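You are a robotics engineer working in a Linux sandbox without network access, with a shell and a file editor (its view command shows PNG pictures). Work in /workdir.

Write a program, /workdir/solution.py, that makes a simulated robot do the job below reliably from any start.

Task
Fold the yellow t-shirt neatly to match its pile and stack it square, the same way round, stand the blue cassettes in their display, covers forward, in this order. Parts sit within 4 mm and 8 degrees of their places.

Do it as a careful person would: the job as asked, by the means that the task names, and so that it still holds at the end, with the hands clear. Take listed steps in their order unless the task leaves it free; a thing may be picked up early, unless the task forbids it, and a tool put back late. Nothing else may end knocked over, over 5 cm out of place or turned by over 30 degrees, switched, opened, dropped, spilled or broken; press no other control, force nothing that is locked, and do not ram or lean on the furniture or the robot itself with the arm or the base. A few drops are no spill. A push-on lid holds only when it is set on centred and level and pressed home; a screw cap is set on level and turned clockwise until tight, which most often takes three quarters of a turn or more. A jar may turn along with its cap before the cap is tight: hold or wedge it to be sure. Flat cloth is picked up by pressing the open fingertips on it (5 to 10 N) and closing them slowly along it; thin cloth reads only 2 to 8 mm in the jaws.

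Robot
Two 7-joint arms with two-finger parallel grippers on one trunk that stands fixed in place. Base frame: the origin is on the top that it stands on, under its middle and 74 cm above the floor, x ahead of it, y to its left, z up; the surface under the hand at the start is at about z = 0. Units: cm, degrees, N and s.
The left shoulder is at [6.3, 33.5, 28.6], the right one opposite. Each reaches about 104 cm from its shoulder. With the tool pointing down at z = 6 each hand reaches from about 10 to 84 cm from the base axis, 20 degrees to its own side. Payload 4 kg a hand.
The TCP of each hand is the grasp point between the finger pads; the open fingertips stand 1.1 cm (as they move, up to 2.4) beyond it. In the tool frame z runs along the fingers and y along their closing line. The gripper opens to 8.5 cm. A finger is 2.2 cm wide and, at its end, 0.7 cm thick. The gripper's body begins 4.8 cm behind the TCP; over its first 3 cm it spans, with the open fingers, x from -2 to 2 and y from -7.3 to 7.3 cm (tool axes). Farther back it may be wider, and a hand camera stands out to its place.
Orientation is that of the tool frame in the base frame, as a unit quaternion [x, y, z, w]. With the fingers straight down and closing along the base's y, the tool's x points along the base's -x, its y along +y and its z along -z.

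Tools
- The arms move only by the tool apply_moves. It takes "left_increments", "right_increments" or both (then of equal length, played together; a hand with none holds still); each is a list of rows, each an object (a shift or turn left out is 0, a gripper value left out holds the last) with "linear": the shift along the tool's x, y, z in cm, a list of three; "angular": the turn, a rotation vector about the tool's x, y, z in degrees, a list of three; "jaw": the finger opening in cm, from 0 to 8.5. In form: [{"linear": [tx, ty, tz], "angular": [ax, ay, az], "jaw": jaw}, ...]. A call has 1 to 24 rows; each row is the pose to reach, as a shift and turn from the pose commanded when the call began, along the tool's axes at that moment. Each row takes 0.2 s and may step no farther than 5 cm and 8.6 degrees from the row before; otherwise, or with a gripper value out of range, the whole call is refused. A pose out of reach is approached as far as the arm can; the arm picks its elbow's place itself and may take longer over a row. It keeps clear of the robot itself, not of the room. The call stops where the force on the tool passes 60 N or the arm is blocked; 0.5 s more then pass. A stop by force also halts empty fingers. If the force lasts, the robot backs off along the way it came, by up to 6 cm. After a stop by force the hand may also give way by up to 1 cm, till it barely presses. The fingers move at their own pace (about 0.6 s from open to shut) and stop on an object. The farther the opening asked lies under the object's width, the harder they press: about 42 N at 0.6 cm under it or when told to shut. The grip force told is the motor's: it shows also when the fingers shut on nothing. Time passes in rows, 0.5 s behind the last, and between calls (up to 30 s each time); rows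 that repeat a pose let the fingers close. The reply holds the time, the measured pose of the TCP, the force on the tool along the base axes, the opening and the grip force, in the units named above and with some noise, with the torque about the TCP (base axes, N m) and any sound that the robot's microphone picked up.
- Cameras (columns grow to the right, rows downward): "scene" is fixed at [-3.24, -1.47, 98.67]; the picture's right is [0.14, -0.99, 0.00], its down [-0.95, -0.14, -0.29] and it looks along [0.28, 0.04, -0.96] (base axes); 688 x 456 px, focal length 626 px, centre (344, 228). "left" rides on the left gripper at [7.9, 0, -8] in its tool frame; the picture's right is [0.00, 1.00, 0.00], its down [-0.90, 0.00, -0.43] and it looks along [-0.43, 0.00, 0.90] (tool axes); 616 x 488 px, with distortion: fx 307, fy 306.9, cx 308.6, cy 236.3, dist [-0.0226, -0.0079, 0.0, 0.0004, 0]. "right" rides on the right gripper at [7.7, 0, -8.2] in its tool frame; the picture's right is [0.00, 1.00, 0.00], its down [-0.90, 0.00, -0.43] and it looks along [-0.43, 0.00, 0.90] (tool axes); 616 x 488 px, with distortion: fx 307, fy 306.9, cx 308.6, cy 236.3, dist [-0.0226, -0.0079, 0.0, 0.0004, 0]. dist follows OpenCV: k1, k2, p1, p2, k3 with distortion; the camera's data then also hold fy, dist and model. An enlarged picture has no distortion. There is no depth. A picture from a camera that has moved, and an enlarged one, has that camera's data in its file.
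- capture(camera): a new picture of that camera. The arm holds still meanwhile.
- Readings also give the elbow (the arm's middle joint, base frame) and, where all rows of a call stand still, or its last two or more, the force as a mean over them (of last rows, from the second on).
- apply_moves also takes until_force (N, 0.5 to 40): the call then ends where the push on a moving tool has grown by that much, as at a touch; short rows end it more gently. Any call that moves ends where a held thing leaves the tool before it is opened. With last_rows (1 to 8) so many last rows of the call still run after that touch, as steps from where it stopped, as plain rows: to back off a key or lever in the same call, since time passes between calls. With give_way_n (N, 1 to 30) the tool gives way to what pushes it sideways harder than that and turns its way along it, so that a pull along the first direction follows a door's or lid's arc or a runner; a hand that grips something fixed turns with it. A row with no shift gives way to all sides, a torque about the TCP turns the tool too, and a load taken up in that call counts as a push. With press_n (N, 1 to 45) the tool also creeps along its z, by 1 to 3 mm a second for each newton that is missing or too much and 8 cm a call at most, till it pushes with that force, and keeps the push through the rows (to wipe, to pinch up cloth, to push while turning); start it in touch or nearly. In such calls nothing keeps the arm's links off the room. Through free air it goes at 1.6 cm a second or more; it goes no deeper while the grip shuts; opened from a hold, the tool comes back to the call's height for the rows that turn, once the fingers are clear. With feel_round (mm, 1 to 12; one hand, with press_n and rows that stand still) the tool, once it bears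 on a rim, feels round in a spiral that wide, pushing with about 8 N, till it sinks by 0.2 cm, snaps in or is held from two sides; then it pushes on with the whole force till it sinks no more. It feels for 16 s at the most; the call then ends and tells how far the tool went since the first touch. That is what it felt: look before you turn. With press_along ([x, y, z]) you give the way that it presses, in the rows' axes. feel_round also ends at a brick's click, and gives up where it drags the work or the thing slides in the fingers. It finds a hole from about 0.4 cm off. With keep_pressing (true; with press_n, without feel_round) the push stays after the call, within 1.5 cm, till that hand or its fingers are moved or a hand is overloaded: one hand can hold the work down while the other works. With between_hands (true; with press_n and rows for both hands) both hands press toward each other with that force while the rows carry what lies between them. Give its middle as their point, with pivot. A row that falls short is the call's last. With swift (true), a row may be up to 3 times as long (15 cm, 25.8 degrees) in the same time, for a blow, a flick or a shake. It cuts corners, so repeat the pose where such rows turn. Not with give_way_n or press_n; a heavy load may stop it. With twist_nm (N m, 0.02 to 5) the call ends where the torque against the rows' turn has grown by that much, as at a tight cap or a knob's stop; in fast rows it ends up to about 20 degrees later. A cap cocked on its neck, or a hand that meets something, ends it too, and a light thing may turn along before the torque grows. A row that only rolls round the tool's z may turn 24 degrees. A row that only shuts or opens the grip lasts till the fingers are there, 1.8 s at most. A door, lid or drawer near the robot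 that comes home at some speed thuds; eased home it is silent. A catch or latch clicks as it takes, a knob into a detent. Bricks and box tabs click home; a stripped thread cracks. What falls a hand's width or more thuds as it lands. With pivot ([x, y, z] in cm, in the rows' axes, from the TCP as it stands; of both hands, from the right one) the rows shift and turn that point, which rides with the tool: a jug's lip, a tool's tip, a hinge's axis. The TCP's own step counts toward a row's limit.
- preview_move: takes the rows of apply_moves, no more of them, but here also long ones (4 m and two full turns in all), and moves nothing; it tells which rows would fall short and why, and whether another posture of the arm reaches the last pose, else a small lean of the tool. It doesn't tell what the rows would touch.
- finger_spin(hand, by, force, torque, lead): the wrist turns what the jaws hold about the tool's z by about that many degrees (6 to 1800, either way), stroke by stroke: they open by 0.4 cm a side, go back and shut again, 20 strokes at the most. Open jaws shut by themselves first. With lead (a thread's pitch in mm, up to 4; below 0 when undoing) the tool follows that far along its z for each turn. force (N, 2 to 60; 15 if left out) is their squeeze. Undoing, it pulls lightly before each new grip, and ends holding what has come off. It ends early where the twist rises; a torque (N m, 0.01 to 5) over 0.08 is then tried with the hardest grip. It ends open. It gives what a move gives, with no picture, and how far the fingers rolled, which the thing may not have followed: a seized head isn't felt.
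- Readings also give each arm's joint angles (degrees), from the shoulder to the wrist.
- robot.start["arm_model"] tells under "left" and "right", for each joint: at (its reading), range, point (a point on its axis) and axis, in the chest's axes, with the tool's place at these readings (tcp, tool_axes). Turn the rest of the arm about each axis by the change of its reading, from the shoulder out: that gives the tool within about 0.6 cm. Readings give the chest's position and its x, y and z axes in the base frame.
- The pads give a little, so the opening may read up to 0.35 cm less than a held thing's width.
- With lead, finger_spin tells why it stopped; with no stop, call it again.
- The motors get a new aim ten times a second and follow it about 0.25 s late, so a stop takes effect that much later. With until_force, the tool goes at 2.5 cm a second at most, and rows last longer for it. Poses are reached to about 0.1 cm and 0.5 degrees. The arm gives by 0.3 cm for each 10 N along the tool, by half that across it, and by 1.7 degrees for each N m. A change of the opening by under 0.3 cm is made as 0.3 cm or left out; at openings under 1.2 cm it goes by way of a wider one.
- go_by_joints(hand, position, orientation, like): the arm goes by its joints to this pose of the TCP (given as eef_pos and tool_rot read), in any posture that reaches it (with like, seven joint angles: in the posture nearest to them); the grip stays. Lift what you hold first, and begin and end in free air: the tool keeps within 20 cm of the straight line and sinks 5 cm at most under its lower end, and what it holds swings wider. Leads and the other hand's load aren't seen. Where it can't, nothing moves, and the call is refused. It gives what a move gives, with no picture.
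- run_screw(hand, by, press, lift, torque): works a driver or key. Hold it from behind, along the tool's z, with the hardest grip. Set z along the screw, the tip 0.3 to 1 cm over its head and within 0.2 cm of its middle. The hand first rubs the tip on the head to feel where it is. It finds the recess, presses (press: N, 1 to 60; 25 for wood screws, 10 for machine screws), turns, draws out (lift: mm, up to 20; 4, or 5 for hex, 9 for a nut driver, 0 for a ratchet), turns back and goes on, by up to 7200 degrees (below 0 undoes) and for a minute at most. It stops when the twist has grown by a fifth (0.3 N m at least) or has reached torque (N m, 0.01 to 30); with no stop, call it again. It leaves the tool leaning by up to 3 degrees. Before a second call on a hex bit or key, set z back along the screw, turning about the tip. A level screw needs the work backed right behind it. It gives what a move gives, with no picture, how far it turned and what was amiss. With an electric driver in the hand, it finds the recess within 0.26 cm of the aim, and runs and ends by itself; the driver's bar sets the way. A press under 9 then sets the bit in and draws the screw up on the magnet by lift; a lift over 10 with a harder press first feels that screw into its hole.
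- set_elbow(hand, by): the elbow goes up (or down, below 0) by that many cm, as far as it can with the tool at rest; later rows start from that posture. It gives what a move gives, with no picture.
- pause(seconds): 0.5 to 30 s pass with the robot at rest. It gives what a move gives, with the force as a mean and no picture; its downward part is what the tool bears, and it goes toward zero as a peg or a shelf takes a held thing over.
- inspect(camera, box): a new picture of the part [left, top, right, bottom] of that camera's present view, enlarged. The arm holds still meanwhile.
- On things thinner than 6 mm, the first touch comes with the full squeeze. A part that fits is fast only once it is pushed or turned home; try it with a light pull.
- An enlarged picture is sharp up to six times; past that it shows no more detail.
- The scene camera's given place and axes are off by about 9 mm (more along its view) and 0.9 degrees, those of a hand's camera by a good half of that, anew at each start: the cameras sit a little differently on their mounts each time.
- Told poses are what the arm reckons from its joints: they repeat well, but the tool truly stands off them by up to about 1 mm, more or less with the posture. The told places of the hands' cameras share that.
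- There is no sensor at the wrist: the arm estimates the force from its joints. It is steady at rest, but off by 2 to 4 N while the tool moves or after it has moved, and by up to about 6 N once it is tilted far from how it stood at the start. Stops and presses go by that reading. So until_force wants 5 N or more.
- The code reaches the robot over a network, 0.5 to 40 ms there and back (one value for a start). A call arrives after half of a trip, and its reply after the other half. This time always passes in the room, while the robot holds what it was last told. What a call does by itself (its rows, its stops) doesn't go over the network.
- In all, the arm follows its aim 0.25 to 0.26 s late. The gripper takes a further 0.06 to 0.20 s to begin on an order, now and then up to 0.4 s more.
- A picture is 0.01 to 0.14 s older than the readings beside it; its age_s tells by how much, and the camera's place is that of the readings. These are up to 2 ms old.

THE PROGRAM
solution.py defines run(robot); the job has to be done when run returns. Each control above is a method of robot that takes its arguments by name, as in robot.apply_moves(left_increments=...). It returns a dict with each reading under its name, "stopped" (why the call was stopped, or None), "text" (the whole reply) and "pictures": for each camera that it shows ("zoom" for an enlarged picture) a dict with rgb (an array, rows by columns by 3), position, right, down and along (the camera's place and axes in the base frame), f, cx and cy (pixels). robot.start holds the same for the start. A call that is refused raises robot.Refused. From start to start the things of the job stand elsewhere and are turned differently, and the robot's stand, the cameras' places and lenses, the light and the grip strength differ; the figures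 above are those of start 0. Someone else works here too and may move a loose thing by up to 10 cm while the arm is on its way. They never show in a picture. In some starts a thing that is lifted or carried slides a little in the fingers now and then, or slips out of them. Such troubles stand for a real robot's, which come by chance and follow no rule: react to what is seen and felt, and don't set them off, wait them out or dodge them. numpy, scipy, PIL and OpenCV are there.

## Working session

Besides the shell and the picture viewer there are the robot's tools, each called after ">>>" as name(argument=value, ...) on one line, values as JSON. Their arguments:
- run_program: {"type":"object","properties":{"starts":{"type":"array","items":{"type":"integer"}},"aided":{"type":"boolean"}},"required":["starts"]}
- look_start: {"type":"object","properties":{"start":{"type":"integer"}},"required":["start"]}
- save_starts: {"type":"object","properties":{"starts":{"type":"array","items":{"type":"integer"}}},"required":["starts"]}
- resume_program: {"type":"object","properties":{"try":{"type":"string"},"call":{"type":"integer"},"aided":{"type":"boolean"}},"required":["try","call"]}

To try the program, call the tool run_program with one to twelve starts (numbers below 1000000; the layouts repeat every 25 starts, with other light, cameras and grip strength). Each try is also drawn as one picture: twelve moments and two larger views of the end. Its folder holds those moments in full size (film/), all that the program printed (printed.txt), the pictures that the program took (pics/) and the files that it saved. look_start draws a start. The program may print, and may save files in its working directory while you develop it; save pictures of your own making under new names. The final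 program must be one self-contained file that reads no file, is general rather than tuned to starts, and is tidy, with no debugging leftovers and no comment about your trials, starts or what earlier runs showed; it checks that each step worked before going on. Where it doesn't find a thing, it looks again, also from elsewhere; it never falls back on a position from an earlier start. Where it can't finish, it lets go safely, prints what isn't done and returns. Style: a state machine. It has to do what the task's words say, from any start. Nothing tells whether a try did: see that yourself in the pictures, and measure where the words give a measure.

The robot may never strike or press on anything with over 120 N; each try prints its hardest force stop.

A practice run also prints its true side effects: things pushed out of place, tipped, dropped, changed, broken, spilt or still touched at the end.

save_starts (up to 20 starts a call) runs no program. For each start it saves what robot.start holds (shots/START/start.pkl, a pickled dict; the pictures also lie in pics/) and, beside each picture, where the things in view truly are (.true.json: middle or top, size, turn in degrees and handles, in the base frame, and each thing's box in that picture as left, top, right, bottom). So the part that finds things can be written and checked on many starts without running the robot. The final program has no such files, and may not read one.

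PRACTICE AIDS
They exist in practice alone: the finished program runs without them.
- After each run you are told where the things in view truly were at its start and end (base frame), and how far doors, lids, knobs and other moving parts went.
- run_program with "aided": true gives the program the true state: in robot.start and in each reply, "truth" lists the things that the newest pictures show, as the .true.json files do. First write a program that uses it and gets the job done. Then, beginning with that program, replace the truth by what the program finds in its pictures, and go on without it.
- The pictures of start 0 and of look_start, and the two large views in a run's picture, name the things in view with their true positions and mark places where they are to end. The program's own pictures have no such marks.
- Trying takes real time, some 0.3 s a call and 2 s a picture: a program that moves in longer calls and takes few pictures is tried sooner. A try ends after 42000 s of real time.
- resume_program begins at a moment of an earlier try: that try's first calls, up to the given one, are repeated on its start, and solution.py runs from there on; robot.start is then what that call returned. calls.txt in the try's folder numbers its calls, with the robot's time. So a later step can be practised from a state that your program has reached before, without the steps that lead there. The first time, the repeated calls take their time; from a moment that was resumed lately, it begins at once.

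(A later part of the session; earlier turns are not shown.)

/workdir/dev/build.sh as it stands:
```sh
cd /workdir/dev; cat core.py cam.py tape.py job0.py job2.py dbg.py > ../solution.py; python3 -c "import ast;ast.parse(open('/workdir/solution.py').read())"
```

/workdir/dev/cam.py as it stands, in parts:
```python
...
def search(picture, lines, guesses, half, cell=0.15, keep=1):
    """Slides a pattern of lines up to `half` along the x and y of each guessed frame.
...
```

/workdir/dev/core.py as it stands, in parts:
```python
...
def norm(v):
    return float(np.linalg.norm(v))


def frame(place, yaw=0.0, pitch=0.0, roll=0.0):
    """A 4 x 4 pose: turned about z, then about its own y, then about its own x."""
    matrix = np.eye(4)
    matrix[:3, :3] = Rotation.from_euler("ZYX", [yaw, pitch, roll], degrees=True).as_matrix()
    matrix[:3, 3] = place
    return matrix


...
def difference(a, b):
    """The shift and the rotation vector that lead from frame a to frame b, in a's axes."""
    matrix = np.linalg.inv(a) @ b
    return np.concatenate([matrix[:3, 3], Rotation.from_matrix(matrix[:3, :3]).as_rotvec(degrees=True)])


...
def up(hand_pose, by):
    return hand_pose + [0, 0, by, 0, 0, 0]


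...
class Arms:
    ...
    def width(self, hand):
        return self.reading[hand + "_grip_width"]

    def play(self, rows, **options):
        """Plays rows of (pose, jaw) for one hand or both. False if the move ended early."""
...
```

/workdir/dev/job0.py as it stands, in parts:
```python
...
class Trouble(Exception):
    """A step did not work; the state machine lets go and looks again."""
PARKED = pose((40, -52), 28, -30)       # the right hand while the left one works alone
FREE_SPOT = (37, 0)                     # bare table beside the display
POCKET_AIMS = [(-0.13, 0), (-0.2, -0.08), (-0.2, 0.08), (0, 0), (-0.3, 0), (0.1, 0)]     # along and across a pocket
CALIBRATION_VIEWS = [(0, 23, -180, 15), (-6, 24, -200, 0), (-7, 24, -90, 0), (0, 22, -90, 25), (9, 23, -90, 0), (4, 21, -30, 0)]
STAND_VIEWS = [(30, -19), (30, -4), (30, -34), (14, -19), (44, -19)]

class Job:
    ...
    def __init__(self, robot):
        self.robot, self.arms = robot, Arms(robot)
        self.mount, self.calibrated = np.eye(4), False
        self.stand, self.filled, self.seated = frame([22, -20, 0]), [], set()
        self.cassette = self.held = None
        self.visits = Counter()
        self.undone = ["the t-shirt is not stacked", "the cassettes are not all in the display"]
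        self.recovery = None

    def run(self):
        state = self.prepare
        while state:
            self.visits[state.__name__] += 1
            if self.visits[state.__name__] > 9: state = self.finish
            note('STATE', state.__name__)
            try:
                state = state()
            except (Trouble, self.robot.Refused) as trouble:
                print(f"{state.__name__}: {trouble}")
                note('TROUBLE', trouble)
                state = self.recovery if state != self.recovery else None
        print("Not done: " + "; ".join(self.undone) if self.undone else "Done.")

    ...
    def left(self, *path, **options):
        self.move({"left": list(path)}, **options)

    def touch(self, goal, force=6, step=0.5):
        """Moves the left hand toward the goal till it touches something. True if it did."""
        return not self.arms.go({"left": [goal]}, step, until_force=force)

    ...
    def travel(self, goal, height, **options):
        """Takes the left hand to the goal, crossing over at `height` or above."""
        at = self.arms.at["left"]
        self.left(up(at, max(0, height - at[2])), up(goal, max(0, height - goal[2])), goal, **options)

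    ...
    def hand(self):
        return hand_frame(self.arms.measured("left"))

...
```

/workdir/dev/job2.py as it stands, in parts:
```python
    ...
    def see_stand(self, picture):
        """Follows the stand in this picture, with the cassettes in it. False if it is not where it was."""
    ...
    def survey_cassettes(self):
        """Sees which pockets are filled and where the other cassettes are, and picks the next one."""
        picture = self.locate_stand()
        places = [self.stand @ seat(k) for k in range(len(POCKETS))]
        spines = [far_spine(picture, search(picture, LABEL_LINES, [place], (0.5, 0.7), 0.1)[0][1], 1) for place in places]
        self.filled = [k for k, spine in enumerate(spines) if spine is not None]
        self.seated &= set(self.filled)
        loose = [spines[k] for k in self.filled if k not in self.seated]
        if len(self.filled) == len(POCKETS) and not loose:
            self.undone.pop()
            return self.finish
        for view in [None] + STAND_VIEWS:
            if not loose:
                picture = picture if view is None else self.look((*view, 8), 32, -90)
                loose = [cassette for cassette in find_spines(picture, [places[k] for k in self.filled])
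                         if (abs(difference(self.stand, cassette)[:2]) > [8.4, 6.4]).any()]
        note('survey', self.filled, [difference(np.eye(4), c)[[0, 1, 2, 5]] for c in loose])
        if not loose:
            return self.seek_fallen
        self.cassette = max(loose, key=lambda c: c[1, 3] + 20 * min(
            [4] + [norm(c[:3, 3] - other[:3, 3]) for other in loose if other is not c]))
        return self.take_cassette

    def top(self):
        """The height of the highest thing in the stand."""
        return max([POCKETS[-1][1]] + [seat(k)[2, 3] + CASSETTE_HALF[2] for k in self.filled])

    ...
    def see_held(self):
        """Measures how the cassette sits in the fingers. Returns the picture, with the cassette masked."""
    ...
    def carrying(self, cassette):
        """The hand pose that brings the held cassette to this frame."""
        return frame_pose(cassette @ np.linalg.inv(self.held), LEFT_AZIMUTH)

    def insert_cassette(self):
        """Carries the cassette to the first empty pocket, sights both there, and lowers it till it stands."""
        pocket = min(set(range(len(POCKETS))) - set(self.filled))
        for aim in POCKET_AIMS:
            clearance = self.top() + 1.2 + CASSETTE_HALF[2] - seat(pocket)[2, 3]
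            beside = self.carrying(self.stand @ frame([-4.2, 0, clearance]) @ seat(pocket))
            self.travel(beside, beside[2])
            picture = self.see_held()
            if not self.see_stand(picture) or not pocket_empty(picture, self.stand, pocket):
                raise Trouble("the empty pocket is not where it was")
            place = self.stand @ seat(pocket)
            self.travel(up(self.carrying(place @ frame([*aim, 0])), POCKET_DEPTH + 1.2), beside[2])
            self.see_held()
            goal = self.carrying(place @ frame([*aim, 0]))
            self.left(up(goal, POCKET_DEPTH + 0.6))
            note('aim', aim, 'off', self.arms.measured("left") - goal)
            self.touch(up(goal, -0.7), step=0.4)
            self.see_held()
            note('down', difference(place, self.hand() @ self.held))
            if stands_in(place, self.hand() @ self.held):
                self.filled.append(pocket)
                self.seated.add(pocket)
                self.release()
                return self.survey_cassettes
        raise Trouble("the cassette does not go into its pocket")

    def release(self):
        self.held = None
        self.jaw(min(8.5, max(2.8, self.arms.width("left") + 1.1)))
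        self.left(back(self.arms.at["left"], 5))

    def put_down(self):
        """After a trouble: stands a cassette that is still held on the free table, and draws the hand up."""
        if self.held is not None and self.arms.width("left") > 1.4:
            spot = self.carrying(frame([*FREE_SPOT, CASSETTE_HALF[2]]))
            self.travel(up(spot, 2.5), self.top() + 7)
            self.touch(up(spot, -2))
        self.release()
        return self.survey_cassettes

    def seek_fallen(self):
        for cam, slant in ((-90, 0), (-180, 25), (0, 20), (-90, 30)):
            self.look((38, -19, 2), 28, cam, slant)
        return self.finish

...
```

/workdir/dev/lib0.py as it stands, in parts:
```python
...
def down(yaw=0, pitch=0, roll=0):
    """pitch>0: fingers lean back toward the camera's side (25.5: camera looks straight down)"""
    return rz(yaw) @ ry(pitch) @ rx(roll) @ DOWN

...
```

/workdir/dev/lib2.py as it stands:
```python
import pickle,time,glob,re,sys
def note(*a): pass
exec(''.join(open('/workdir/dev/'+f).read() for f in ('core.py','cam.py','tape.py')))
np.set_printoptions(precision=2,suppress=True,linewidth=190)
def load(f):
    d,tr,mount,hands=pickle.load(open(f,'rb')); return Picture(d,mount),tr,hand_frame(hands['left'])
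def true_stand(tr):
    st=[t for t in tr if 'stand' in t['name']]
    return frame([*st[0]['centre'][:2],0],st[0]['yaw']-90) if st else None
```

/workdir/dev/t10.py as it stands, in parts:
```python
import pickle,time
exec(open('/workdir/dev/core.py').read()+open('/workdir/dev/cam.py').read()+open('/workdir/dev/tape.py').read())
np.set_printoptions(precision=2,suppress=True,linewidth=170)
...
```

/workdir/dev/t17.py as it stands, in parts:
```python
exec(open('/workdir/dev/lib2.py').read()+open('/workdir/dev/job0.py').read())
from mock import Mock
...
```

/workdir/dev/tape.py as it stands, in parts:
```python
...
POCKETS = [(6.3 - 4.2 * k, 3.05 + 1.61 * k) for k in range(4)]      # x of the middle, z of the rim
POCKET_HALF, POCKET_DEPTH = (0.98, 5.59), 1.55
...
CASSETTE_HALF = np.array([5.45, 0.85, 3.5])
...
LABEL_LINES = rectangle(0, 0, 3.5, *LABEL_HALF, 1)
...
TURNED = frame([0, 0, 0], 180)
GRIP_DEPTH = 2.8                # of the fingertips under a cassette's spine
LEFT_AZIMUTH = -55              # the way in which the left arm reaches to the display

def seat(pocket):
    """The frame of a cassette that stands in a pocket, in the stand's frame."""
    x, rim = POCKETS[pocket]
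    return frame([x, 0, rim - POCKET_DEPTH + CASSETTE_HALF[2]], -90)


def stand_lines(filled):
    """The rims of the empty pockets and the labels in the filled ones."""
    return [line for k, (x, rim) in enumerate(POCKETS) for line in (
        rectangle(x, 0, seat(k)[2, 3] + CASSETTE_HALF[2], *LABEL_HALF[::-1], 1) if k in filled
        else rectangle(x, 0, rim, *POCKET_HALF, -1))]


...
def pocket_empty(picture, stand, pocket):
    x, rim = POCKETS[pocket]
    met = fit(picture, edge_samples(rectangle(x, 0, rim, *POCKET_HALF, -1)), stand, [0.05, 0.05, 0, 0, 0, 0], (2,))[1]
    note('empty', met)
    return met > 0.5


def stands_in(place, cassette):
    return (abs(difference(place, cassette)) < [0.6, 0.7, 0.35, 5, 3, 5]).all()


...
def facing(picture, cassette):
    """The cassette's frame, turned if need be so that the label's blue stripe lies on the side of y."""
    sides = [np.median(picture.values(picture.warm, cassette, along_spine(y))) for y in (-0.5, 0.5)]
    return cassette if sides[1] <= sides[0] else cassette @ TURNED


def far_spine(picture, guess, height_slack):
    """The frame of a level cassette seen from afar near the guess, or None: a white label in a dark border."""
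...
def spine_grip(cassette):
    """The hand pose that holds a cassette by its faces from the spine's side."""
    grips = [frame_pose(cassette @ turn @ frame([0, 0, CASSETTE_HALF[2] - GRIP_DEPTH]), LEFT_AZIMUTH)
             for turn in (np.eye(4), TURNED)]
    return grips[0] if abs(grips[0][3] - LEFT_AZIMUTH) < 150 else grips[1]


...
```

View /workdir/dev/v.png

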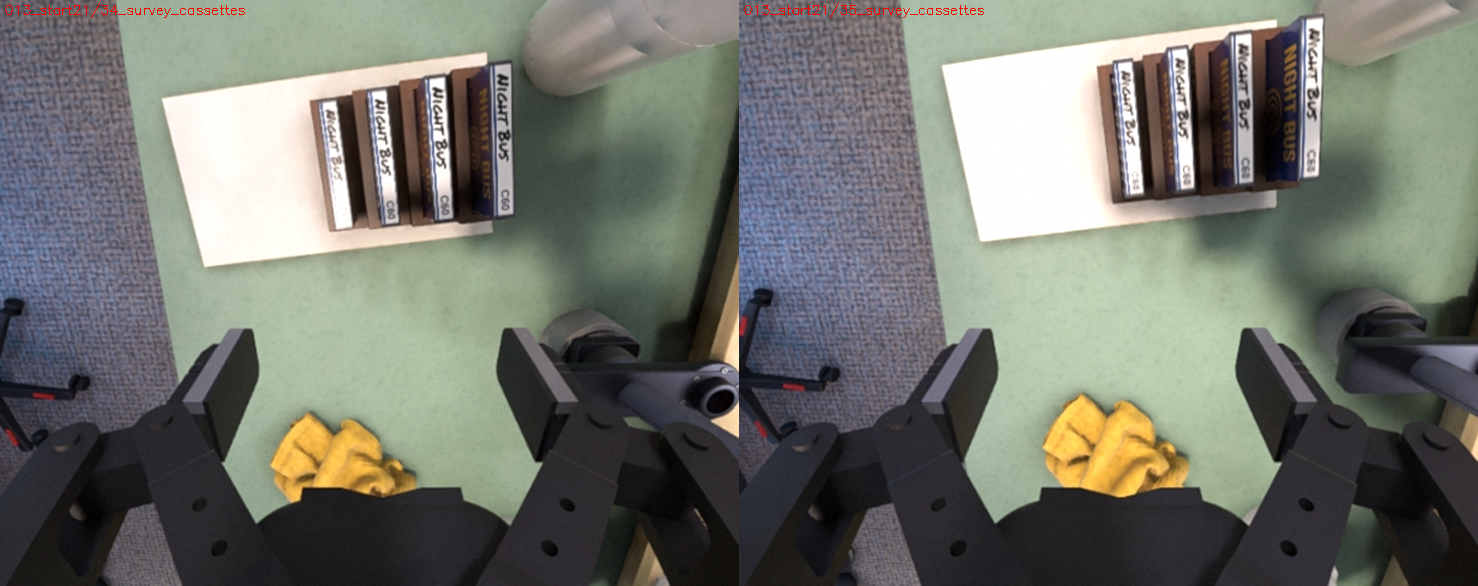

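```bash
cd /workdir; cat > dev/t20.py <<'E'
exec(open('/workdir/dev/lib2.py').read())
F,E=[],[]
for f in sorted(glob.glob('runs/013_start*/*survey*.pkl')):
    p,tr,h=load(f); st=true_stand(tr)
    if st is None or abs(p.place[1,3]-st[1,3])>7 or abs(p.place[0,3]-st[0,3]-3)>3: continue
    for k in range(4):
        pl=st@seat(k); full=any('album' in t['name'] and norm(np.array(t['centre'])-pl[:3,3])<0.6 for t in tr)
        sc=search(p,LABEL_LINES,[pl],(0.5,0.7),0.1)[0][0]
        (F if full else E).append((round(sc,2),f[5:22],k))
print(len(F),sorted(F)[:8]); print(len(E),sorted(E)[-8:])
E
python3 dev/t20.py | cut -c1-1500
```

```text
100 [(0.89, '013_start21/36_su', 0), (0.9, '013_start17/13_su', 0), (0.9, '013_start21/19_su', 0), (0.9, '013_start21/24_su', 0), (0.91, '013_start21/39_su', 0), (0.92, '013_start14/13_su', 0), (0.92, '013_start14/28_su', 0), (0.92, '013_start15/29_su', 1)]
88 [(0.37, '013_start16/47_su', 3), (0.37, '013_start16/51_su', 3), (0.37, '013_start16/59_su', 3), (0.37, '013_start21/08_su', 3), (0.38, '013_start16/13_su', 3), (0.38, '013_start21/29_su', 3), (0.39, '013_start19/08_su', 0), (0.42, '013_start17/08_su', 0)]
```

```bash
cd /workdir; python3 - <<'E'
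import re
t=open('dev/tape.py').read()
t=t.replace('''GRIP_DEPTH = 2.8                # of the fingertips under a cassette's spine
''','''GRIP_DEPTH, GRIP_LEAN = 2.8, 8      # of the fingertips under a cassette's spine; of the hand along it
''')
t=t.replace('''frame([0, 0, CASSETTE_HALF[2] - GRIP_DEPTH]), LEFT_AZIMUTH)''','''frame([0, 0, CASSETTE_HALF[2] - GRIP_DEPTH], 0, -GRIP_LEAN), LEFT_AZIMUTH)''')
t=t.replace('''def stand_lines(filled):''','''def entry(side):
    """The way into a pocket, in the seat's frame: one end dips and feels across for the pocket,
    slides up to the pocket's end, and then the other end comes down."""
    way = [(0.45, 0.35, -0.5, 7), (0.45, 0.35, 0, 7), (0.45, 0.35, 0.2, 7), (0.45, 0.2, 0.22, 7), (0.45, 0.07, 0.24, 7),
           (0.45, -0.07, 0.26, 7), (0.45, -0.2, 0.28, 7), (0.45, -0.35, 0.3, 7), (0.45, -0.35, 0.32, 7), (0.45, -0.1, 0.4, 7),
           (0.45, 0.1, 0.5, 7), (0.2, 0.1, 0.6, 7), (-0.15, 0, 0.7, 7), (-0.15, 0, 0.75, 7), (-0.2, 0, 0.85, 5),
           (-0.2, 0, 1, 2.5), (0, 0, 1.15, 0)]
    corner = CASSETTE_HALF * [1, 0, 1]
    return [frame(np.array([along, side * across, POCKET_DEPTH - depth]) - corner, 0, -tilt) @ frame(corner)
            for along, across, depth, tilt in way]


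def stand_lines(filled):''')
open('dev/tape.py','w').write(t)
j=open('dev/job0.py').read()
j=j.replace('''FREE_SPOT = (37, 0)                     # bare table beside the display
POCKET_AIMS = [(-0.13, 0), (-0.2, -0.08), (-0.2, 0.08), (0, 0), (-0.3, 0), (0.1, 0)]     # along and across a pocket
''','''FREE_SPOTS = [(37, 1), (37, 7), (37, 13)]       # bare table beside the display
''')
j=j.replace("(14, -19), (44, -19)]","(14, -19), (44, -19), (37, 10)]")
j=j.replace("        self.cassette = self.held = None\n","        self.cassette = self.held = None\n        self.free_spots = itertools.cycle(FREE_SPOTS)\n")
open('dev/job0.py','w').write(j)
j=open('dev/job2.py').read()
j=j.replace('''        spines = [far_spine(picture, search(picture, LABEL_LINES, [place], (0.5, 0.7), 0.1)[0][1], 1) for place in places]
        self.filled = [k for k, spine in enumerate(spines) if spine is not None]
        self.seated &= set(self.filled)
        loose = [spines[k] for k in self.filled if k not in self.seated]
''','''        labels = [search(picture, LABEL_LINES, [up_by @ place for up_by in (np.eye(4), frame([0, 0, POCKET_DEPTH]))],
                         (0.5, 0.7), 0.1)[0] for place in places]
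        self.filled = [k for k, (score, _) in enumerate(labels) if score > 0.65]
        self.seated &= set(self.filled)
        loose = [facing(picture, labels[k][1]) for k in self.filled if k not in self.seated]
''')
a=j.index("    def insert_cassette"); b=j.index("    def release")
j=j[:a]+'''    def insert_cassette(self):
        """Carries the cassette to the first empty pocket, sights both there, and works it in till it stands."""
        if self.held[0, 0] < 0:
            return self.put_down
        pocket = min(set(range(len(POCKETS))) - set(self.filled))
        for side in (1, -1, 1):
            clearance = self.top() + 1.2 + CASSETTE_HALF[2] - seat(pocket)[2, 3]
            beside = self.carrying(self.stand @ frame([-4.2 if pocket < 2 else 4.2, 0, clearance]) @ seat(pocket))
            self.travel(beside, beside[2])
            picture = self.see_held()
            if not self.see_stand(picture) or not pocket_empty(picture, self.stand, pocket):
                raise Trouble("the empty pocket is not where it was")
            place = self.stand @ seat(pocket)
            self.travel(up(self.carrying(place), POCKET_DEPTH + 1.2), beside[2])
            self.see_held()
            way = [self.carrying(place @ step) for step in entry(side)]
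            self.left(way[0])
            if self.arms.play({"left": [(step, None) for step in way[1:]]}, until_force=16):
                self.touch(up(way[-1], -1.1), step=0.4)
            self.see_held()
            note('down', difference(place, self.hand() @ self.held))
            if stands_in(place, self.hand() @ self.held):
                self.filled.append(pocket)
                self.seated.add(pocket)
                self.release()
                return self.survey_cassettes
        raise Trouble("the cassette does not go into its pocket")

'''+j[b:]
a=j.index("    def put_down"); b=j.index("    def seek_fallen")
j=j[:a]+'''    def put_down(self):
        """Stands a cassette that is still held on the free table, to be gripped anew, and draws the hand up."""
        held = self.held is not None and self.arms.width("left") > 1.4
        if held:
            self.cassette = frame([*next(self.free_spots), CASSETTE_HALF[2]])
            spot = self.carrying(self.cassette)
            self.travel(up(spot, 2.5), self.top() + 7)
            self.touch(up(spot, -2))
        self.release()
        return self.take_cassette if held else self.survey_cassettes

'''+j[b:]
open('dev/job2.py','w').write(j)
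E
sed -i 's/self.visits\[state.__name__\] > 9/self.visits[state.__name__] > 12/' dev/job0.py; sh dev/build.sh
```

```text
(no output)
```

>>> run_program(starts=[16,21,22,24,33,48,31,32], aided=true)

```text
start 16: the program ran to its end; ended at 135 s after 91 calls; force stops 0; side effects: none; picture: runs/015_start16/film.png
truly, at the start (base frame, cm): yellow kids t-shirt middle [29.3, 20.9, 3.2], its own corners (two of the hem, then the upper outer ends) [[21.4, 20.5, 0.1], [28.6, 21.4, 0.1], [34.2, 11.1, 0.1], [23.8, 28.6, 0.1]], the middle of its top edge [37.7, 18.7, 0.5], 20% lying open; stepped cassette stand middle [22.4, -23.2, 4.4], turned 99.0 degrees; blue album cassette middle [40.2, -27.1, 4.4], turned -172.0 degrees; blue album cassette middle [39.5, -22.8, 4.4], turned -170.0 degrees; blue album cassette middle [38.8, -18.4, 4.4], turned -171.0 degrees; blue album cassette middle [38.2, -14.1, 4.4], turned -172.0 degrees; white tape board middle [29.5, -22.1, 0.5], turned 99.0 degrees
truly, at the end (base frame, cm): yellow kids t-shirt middle [29.3, 20.9, 3.2], its own corners (two of the hem, then the upper outer ends) [[21.4, 20.5, 0.1], [28.6, 21.4, 0.1], [34.2, 11.1, 0.1], [23.8, 28.6, 0.1]], the middle of its top edge [37.7, 18.7, 0.5], 20% lying open; stepped cassette stand middle [21.9, -22.8, 4.4], turned 99.0 degrees; blue album cassette middle [15.8, -23.9, 9.8], turned 99.0 degrees; blue album cassette middle [19.9, -23.2, 8.2], turned 99.0 degrees; blue album cassette middle [24.0, -22.5, 6.6], turned 99.0 degrees; blue album cassette middle [28.1, -21.9, 5.0], turned 99.0 degrees; pink polishing cloth middle [13.8, -53.6, 1.8], its own corners [[14.8, -64.8, 0.1], [13.1, -55.4, 0.1], [4.8, -47.8, 0.1], [23.6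, -52.1, 0.1]], 32% lying open; white tape board middle [29.5, -22.1, 0.5], turned 99.0 degrees
Not done: the t-shirt is not stacked

start 21: the program ran to its end; ended at 134 s after 91 calls; force stops 0; side effects: none; picture: runs/015_start21/film.png
truly, at the start (base frame, cm): yellow kids t-shirt middle [29.3, 20.9, 3.2], its own corners (two of the hem, then the upper outer ends) [[21.4, 20.5, 0.1], [28.6, 21.4, 0.1], [34.2, 11.1, 0.1], [23.8, 28.6, 0.1]], the middle of its top edge [37.7, 18.7, 0.5], 20% lying open; stepped cassette stand middle [22.4, -22.2, 4.4], turned 97.0 degrees; blue album cassette middle [40.1, -26.8, 4.4], turned -174.0 degrees; blue album cassette middle [39.6, -22.4, 4.4], turned -172.0 degrees; blue album cassette middle [39.1, -18.0, 4.4], turned -173.0 degrees; blue album cassette middle [38.5, -13.7, 4.4], turned -174.0 degrees; white tape board middle [29.6, -21.4, 0.5], turned 97.0 degrees
truly, at the end (base frame, cm): yellow kids t-shirt middle [29.3, 20.9, 3.2], its own corners (two of the hem, then the upper outer ends) [[21.4, 20.5, 0.1], [28.6, 21.4, 0.1], [34.2, 11.1, 0.1], [23.8, 28.6, 0.1]], the middle of its top edge [37.7, 18.7, 0.5], 20% lying open; stepped cassette stand middle [22.0, -21.9, 4.4], turned 97.0 degrees; blue album cassette middle [15.8, -22.8, 9.8], turned 98.0 degrees; blue album cassette middle [20.0, -22.3, 8.2], turned 97.0 degrees; blue album cassette middle [24.2, -21.8, 6.6], turned 97.0 degrees; blue album cassette middle [28.4, -21.3, 5.0], turned 97.0 degrees; pink polishing cloth middle [13.8, -53.6, 1.8], its own corners [[14.8, -64.8, 0.1], [13.1, -55.4, 0.1], [4.8, -47.8, 0.1], [23.6, -52.1, 0.1]], 32% lying open; white tape board middle [29.6, -21.4, 0.5],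 turned 97.0 degrees
Not done: the t-shirt is not stacked

start 22: the program ran to its end; ended at 135 s after 95 calls; force stops 0; side effects: none; picture: runs/015_start22/film.png
truly, at the start (base frame, cm): yellow kids t-shirt middle [29.3, 20.9, 3.2], its own corners (two of the hem, then the upper outer ends) [[21.4, 20.5, 0.1], [28.6, 21.4, 0.1], [34.2, 11.1, 0.1], [23.8, 28.6, 0.1]], the middle of its top edge [37.7, 18.7, 0.5], 20% lying open; stepped cassette stand middle [22.8, -19.5, 4.4], turned 88.0 degrees; blue album cassette middle [39.5, -26.7, 4.4], turned 177.0 degrees; blue album cassette middle [39.7, -22.3, 4.4], turned 179.0 degrees; blue album cassette middle [39.8, -17.9, 4.4], turned 178.0 degrees; blue album cassette middle [39.9, -13.5, 4.4], turned 177.0 degrees; white tape board middle [30.0, -19.8, 0.5], turned 88.0 degrees; pink polishing cloth middle [13.8, -53.6, 1.8], its own corners [[14.8, -64.8, 0.1], [13.1, -55.4, 0.1], [4.8, -47.8, 0.1], [23.6, -52.1, 0.1]], 32% lying open
truly, at the end (base frame, cm): yellow kids t-shirt middle [29.3, 20.9, 3.2], its own corners (two of the hem, then the upper outer ends) [[21.4, 20.5, 0.1], [28.6, 21.4, 0.1], [34.2, 11.1, 0.1], [23.8, 28.6, 0.1]], the middle of its top edge [37.7, 18.7, 0.5], 20% lying open; stepped cassette stand middle [22.6, -19.3, 4.4], turned 89.0 degrees; blue album cassette middle [16.4, -19.2, 9.8], turned 89.0 degrees; blue album cassette middle [20.6, -19.3, 8.2], turned 89.0 degrees; blue album cassette middle [24.7, -19.4, 6.6], turned 88.0 degrees; blue album cassette middle [28.8, -19.5, 5.0], turned 89.0 degrees; pink polishing cloth middle [13.8, -53.6, 1.8], its own corners [[14.8, -64.8, 0.1], [13.1, -55.4, 0.1], [4.8, -47.8, 0.1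], [23.6, -52.1, 0.1]], 32% lying open; white tape board middle [29.9, -19.8, 0.5], turned 88.0 degrees
Not done: the t-shirt is not stacked

start 24: the program ran to its end; ended at 145 s after 106 calls; force stops 0; side effects: none; picture: runs/015_start24/film.png
truly, at the start (base frame, cm): yellow kids t-shirt middle [28.7, 19.1, 3.2], its own corners (two of the hem, then the upper outer ends) [[36.6, 19.5, 0.1], [29.4, 18.6, 0.1], [23.8, 28.9, 0.1], [34.2, 11.4, 0.1]], the middle of its top edge [20.3, 21.3, 0.5], 20% lying open; stepped cassette stand middle [20.0, -20.3, 4.4], turned 90.0 degrees; blue album cassette middle [37.0, -27.0, 4.4], turned 179.0 degrees; blue album cassette middle [37.0, -22.6, 4.4], turned -179.0 degrees; blue album cassette middle [37.0, -18.2, 4.4], turned 180.0 degrees; blue album cassette middle [37.1, -13.8, 4.4], turned 179.0 degrees; white tape board middle [27.2, -20.3, 0.5], turned 90.0 degrees; pink polishing cloth middle [13.8, -53.6, 1.8], its own corners [[14.8, -64.8, 0.1], [13.1, -55.4, 0.1], [4.8, -47.8, 0.1], [23.6, -52.1, 0.1]], 32% lying open
truly, at the end (base frame, cm): yellow kids t-shirt middle [28.7, 19.1, 3.2], its own corners (two of the hem, then the upper outer ends) [[36.6, 19.5, 0.1], [29.4, 18.6, 0.1], [23.8, 28.9, 0.1], [34.2, 11.4, 0.1]], the middle of its top edge [20.3, 21.3, 0.5], 20% lying open; stepped cassette stand middle [19.8, -20.0, 4.4], turned 90.0 degrees; blue album cassette middle [13.6, -20.1, 9.8], turned 90.0 degrees; blue album cassette middle [17.8, -20.1, 8.2], turned 89.0 degrees; blue album cassette middle [21.9, -20.2, 6.6], turned 89.0 degrees; blue album cassette middle [26.1, -20.2, 5.0], turned 90.0 degrees; pink polishing cloth middle [13.8, -53.6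, 1.8], its own corners [[14.8, -64.8, 0.1], [13.1, -55.4, 0.1], [4.8, -47.8, 0.1], [23.6, -52.1, 0.1]], 32% lying open; white tape board middle [27.2, -20.3, 0.5], turned 90.0 degrees
Not done: the t-shirt is not stacked

start 33: the program ran to its end; ended at 127 s after 91 calls; force stops 0; side effects: none; picture: runs/015_start33/film.png
truly, at the start (base frame, cm): yellow kids t-shirt middle [29.3, 20.9, 3.2], its own corners (two of the hem, then the upper outer ends) [[21.4, 20.5, 0.1], [28.6, 21.4, 0.1], [34.2, 11.1, 0.1], [23.8, 28.6, 0.1]], the middle of its top edge [37.7, 18.7, 0.5], 20% lying open; stepped cassette stand middle [20.3, -18.9, 4.4], turned 87.0 degrees; blue album cassette middle [36.9, -26.4, 4.4], turned 176.0 degrees; blue album cassette middle [37.1, -22.0, 4.4], turned 178.0 degrees; blue album cassette middle [37.4, -17.6, 4.4], turned 177.0 degrees; blue album cassette middle [37.6, -13.2, 4.4], turned 176.0 degrees; white tape board middle [27.5, -19.3, 0.5], turned 87.0 degrees
truly, at the end (base frame, cm): yellow kids t-shirt middle [29.3, 20.9, 3.2], its own corners (two of the hem, then the upper outer ends) [[21.4, 20.5, 0.1], [28.6, 21.4, 0.1], [34.2, 11.1, 0.1], [23.8, 28.6, 0.1]], the middle of its top edge [37.7, 18.7, 0.5], 20% lying open; stepped cassette stand middle [19.9, -18.5, 4.4], turned 88.0 degrees; blue album cassette middle [13.7, -18.4, 9.8], turned 88.0 degrees; blue album cassette middle [17.9, -18.6, 8.2], turned 88.0 degrees; blue album cassette middle [22.0, -18.7, 6.6], turned 87.0 degrees; blue album cassette middle [26.3, -18.9, 5.0], turned 88.0 degrees; pink polishing cloth middle [13.8, -53.6, 1.8], its own corners [[14.8, -64.8, 0.1], [13.1, -55.4, 0.1], [4.9, -47.8, 0.1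], [23.6, -52.1, 0.1]], 32% lying open; white tape board middle [27.5, -19.3, 0.5], turned 87.0 degrees
Not done: the t-shirt is not stacked

start 48: the program ran to its end; ended at 132 s after 91 calls; force stops 0; side effects: none; picture: runs/015_start48/film.png
truly, at the start (base frame, cm): yellow kids t-shirt middle [28.7, 19.1, 3.2], its own corners (two of the hem, then the upper outer ends) [[36.6, 19.5, 0.1], [29.4, 18.6, 0.1], [23.8, 28.9, 0.1], [34.2, 11.4, 0.1]], the middle of its top edge [20.3, 21.3, 0.5], 20% lying open; stepped cassette stand middle [20.9, -19.9, 4.4], turned 88.0 degrees; blue album cassette middle [37.6, -27.1, 4.4], turned 177.0 degrees; blue album cassette middle [37.8, -22.7, 4.4], turned 179.0 degrees; blue album cassette middle [37.9, -18.3, 4.4], turned 178.0 degrees; blue album cassette middle [38.1, -13.9, 4.4], turned 177.0 degrees; white tape board middle [28.1, -20.2, 0.5], turned 88.0 degrees
truly, at the end (base frame, cm): yellow kids t-shirt middle [28.7, 19.1, 3.2], its own corners (two of the hem, then the upper outer ends) [[36.6, 19.5, 0.1], [29.4, 18.6, 0.1], [23.8, 28.9, 0.1], [34.2, 11.4, 0.1]], the middle of its top edge [20.3, 21.3, 0.5], 20% lying open; stepped cassette stand middle [20.6, -19.6, 4.4], turned 88.0 degrees; blue album cassette middle [14.4, -19.5, 9.8], turned 88.0 degrees; blue album cassette middle [18.6, -19.6, 8.2], turned 88.0 degrees; blue album cassette middle [22.7, -19.7, 6.6], turned 88.0 degrees; blue album cassette middle [26.9, -19.9, 5.0], turned 88.0 degrees; pink polishing cloth middle [13.8, -53.6, 1.8], its own corners [[14.8, -64.8, 0.1], [13.1, -55.4, 0.1], [4.8, -47.8, 0.1], [23.6, -52.1, 0.1]], 32% lying open; white tape board middle [28.1, -20.2, 0.5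], turned 88.0 degrees
Not done: the t-shirt is not stacked

start 31: the program ran to its end; ended at 158 s after 107 calls; force stops 0; side effects: none; picture: runs/015_start31/film.png
truly, at the start (base frame, cm): yellow kids t-shirt middle [28.7, 19.1, 3.2], its own corners (two of the hem, then the upper outer ends) [[36.6, 19.5, 0.1], [29.4, 18.6, 0.1], [23.8, 28.9, 0.1], [34.2, 11.4, 0.1]], the middle of its top edge [20.3, 21.3, 0.5], 20% lying open; stepped cassette stand middle [23.8, -19.1, 4.4], turned 91.0 degrees; blue album cassette middle [40.9, -25.4, 4.4], turned 180.0 degrees; blue album cassette middle [40.8, -21.0, 4.4], turned -178.0 degrees; blue album cassette middle [40.7, -16.6, 4.4], turned -179.0 degrees; blue album cassette middle [40.6, -12.2, 4.4], turned 180.0 degrees; white tape board middle [31.0, -18.9, 0.5], turned 91.0 degrees
truly, at the end (base frame, cm): yellow kids t-shirt middle [28.7, 19.1, 3.2], its own corners (two of the hem, then the upper outer ends) [[36.6, 19.5, 0.1], [29.4, 18.6, 0.1], [23.8, 28.9, 0.1], [34.2, 11.4, 0.1]], the middle of its top edge [20.3, 21.3, 0.5], 20% lying open; stepped cassette stand middle [23.4, -18.7, 4.4], turned 92.0 degrees; blue album cassette middle [17.2, -19.1, 9.8], turned 92.0 degrees; blue album cassette middle [21.4, -18.9, 8.2], turned 92.0 degrees; blue album cassette middle [25.6, -18.8, 6.6], turned 92.0 degrees; blue album cassette middle [29.7, -18.6, 5.0], turned 92.0 degrees; pink polishing cloth middle [13.8, -53.6, 1.8], its own corners [[14.8, -64.8, 0.1], [13.1, -55.4, 0.1], [4.8, -47.8, 0.1], [23.6, -52.1, 0.1]], 32% lying open; white tape board middle [30.9, -18.9, 0.5], turned 91.0 degrees
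take_cassette: the cassette is no longer there
insert_cassette: stopped in row 4 (left hand): the held thing left the tool; the commanded pose is now the measured one
Not done: the t-shirt is not stacked

start 32: the program ran to its end; ended at 131 s after 91 calls; force stops 0; side effects: none; picture: runs/015_start32/film.png
truly, at the start (base frame, cm): yellow kids t-shirt middle [28.7, 19.1, 3.2], its own corners (two of the hem, then the upper outer ends) [[36.6, 19.5, 0.1], [29.4, 18.6, 0.1], [23.8, 28.9, 0.1], [34.2, 11.4, 0.1]], the middle of its top edge [20.3, 21.3, 0.5], 20% lying open; stepped cassette stand middle [22.2, -20.0, 4.4], turned 98.0 degrees; blue album cassette middle [39.9, -24.2, 4.4], turned -173.0 degrees; blue album cassette middle [39.3, -19.8, 4.4], turned -171.0 degrees; blue album cassette middle [38.7, -15.5, 4.4], turned -172.0 degrees; blue album cassette middle [38.1, -11.1, 4.4], turned -173.0 degrees; white tape board middle [29.3, -19.0, 0.5], turned 98.0 degrees
truly, at the end (base frame, cm): yellow kids t-shirt middle [28.7, 19.1, 3.2], its own corners (two of the hem, then the upper outer ends) [[36.6, 19.5, 0.1], [29.4, 18.6, 0.1], [23.8, 28.9, 0.1], [34.2, 11.4, 0.1]], the middle of its top edge [20.3, 21.3, 0.5], 20% lying open; stepped cassette stand middle [22.0, -19.6, 4.4], turned 98.0 degrees; blue album cassette middle [15.8, -20.6, 9.8], turned 98.0 degrees; blue album cassette middle [19.9, -20.0, 8.2], turned 98.0 degrees; blue album cassette middle [24.1, -19.5, 6.6], turned 97.0 degrees; blue album cassette middle [28.3, -18.9, 5.0], turned 98.0 degrees; pink polishing cloth middle [13.8, -53.6, 1.8], its own corners [[14.8, -64.8, 0.1], [13.1, -55.4, 0.1], [4.8, -47.8, 0.1], [23.6, -52.1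, 0.1]], 32% lying open; white tape board middle [29.3, -19.0, 0.5], turned 98.0 degrees
Not done: the t-shirt is not stacked
```

```bash
cd /workdir; grep -h "^down" runs/015_start*/log.txt | cut -c1-60 | awk '{printf "%s | ", $0; if (NR%3==0) print ""}'; echo; grep -B8 -A3 "no longer there" runs/015_start31/log.txt | cut -c1-170; grep -c EARLY runs/015_start*/log.txt | tr '\n' ' '
```

```text
down [-0.03 -0.08  0.04 -0.03  0.02  0.21] | down [ 0.03 -0.08  0.03 -0.12 -0.03  0.13] | down [-0.09  0.06  0.08  0.02  0.43  0.14] | 
down [ 0.05  0.03  0.04  0.05  0.11 -0.09] | down [ 0.03  0.14  0.06 -0.03  0.16  0.47] | down [ 0.11  0.09  0.06  0.14  0.23 -0.11] | 
down [ 0.05 -0.16  0.04 -0.51  0.04 -0.13] | down [ 0.03 -0.01  0.16  0.22  0.8   0.02] | down [0.08 0.01 0.07 0.34 0.28 0.03] | 
down [-0.11 -0.04  0.02 -0.27 -0.08  0.09] | down [-0.08  0.02  0.02  0.04  0.12 -0.06] | down [ 0.04 -0.01 -0.03  0.01 -0.09  0.41] | 
down [-0.04  0.08  0.04  0.1   0.02  0.31] | down [-0.01  0.1   0.03  0.06 -0.07 -0.03] | down [ 0.05  0.02 -0.01 -0.41 -0.16 -0.49] | 
down [-0.06 -0.08  0.06 -0.01  0.62  0.38] | down [-0.   -0.01  0.01 -0.04  0.44  0.13] | down [0.03 0.11 0.03 0.02 0.7  0.13] | 
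down [-0.03 -0.04 -0.01  0.16  0.23 -0.14] | down [ 0.11 -0.03 -0.02  0.    0.27  0.17] | down [0.14 0.14 0.03 0.14 0.24 0.27] | 
down [-0.04 -0.03  0.    0.03  0.14 -0.03] | down [ 0.03 -0.09 -0.02 -0.35  0.19 -0.06] | down [-0.02  0.04  0.02  0.21  0.42  0.09] | 
down [0.01 0.08 0.01 0.3  0.2  0.12] | down [ 0.03  0.03 -0.   -0.07  0.23 -0.06] | down [-0.02  0.01 -0.02 -0.26  0.19  0.03] | 
down [-0.    0.04 -0.02  0.21  0.21  0.06] | down [0.1  0.13 0.07 0.09 0.42 0.36] | down [-0.02 -0.07  0.09 -0.04  0.24  0.16] | 
down [-0.01  0.07  0.07  0.1   0.5   0.27] | down [-0.06 -0.    0.11 -0.    0.56 -0.06] | 
far 0.5 True [ -0.05  -0.03  -0.     0.     0.   179.12]
far 0.71 True [ 0.01  0.12 -0.01  0.    0.   -4.86]
far 0.5 True [  0.12   0.06   0.     0.     0.   177.55]
survey [] [array([ 40.49, -16.61,   4.93,   1.15]), array([ 40.97, -20.96,   4.25,   2.15]), array([ 40.4 , -12.29,   4.97,   0.61]), array([ 41.05, -25.36,   4.22,  -0.1
STATE take_cassette
  . t 40.1 real 148 l [39.5, -12.3, 12.0, 0.7, 8.0, -0.1] w3.45  
  pic 09_take_cassette
spine 0.77 [ 0.74  0.08  0.24  0.01 11.95  0.13]
TROUBLE the cassette is no longer there
STATE put_down
  . t 41.6 real 157 l [39.5, -12.3, 12.0, 0.6, 8.0, -0.1] w4.52  
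  . t 42.5 real 161 l [38.8, -12.3, 16.9, 0.6, 8.0, -0.2] w4.52  
runs/015_start16/log.txt:4 runs/015_start21/log.txt:4 runs/015_start22/log.txt:4 runs/015_start24/log.txt:4 runs/015_start31/log.txt:5 runs/015_start32/log.txt:4 runs/015_start33/log.txt:4 runs/015_start48/log.txt:4 
```

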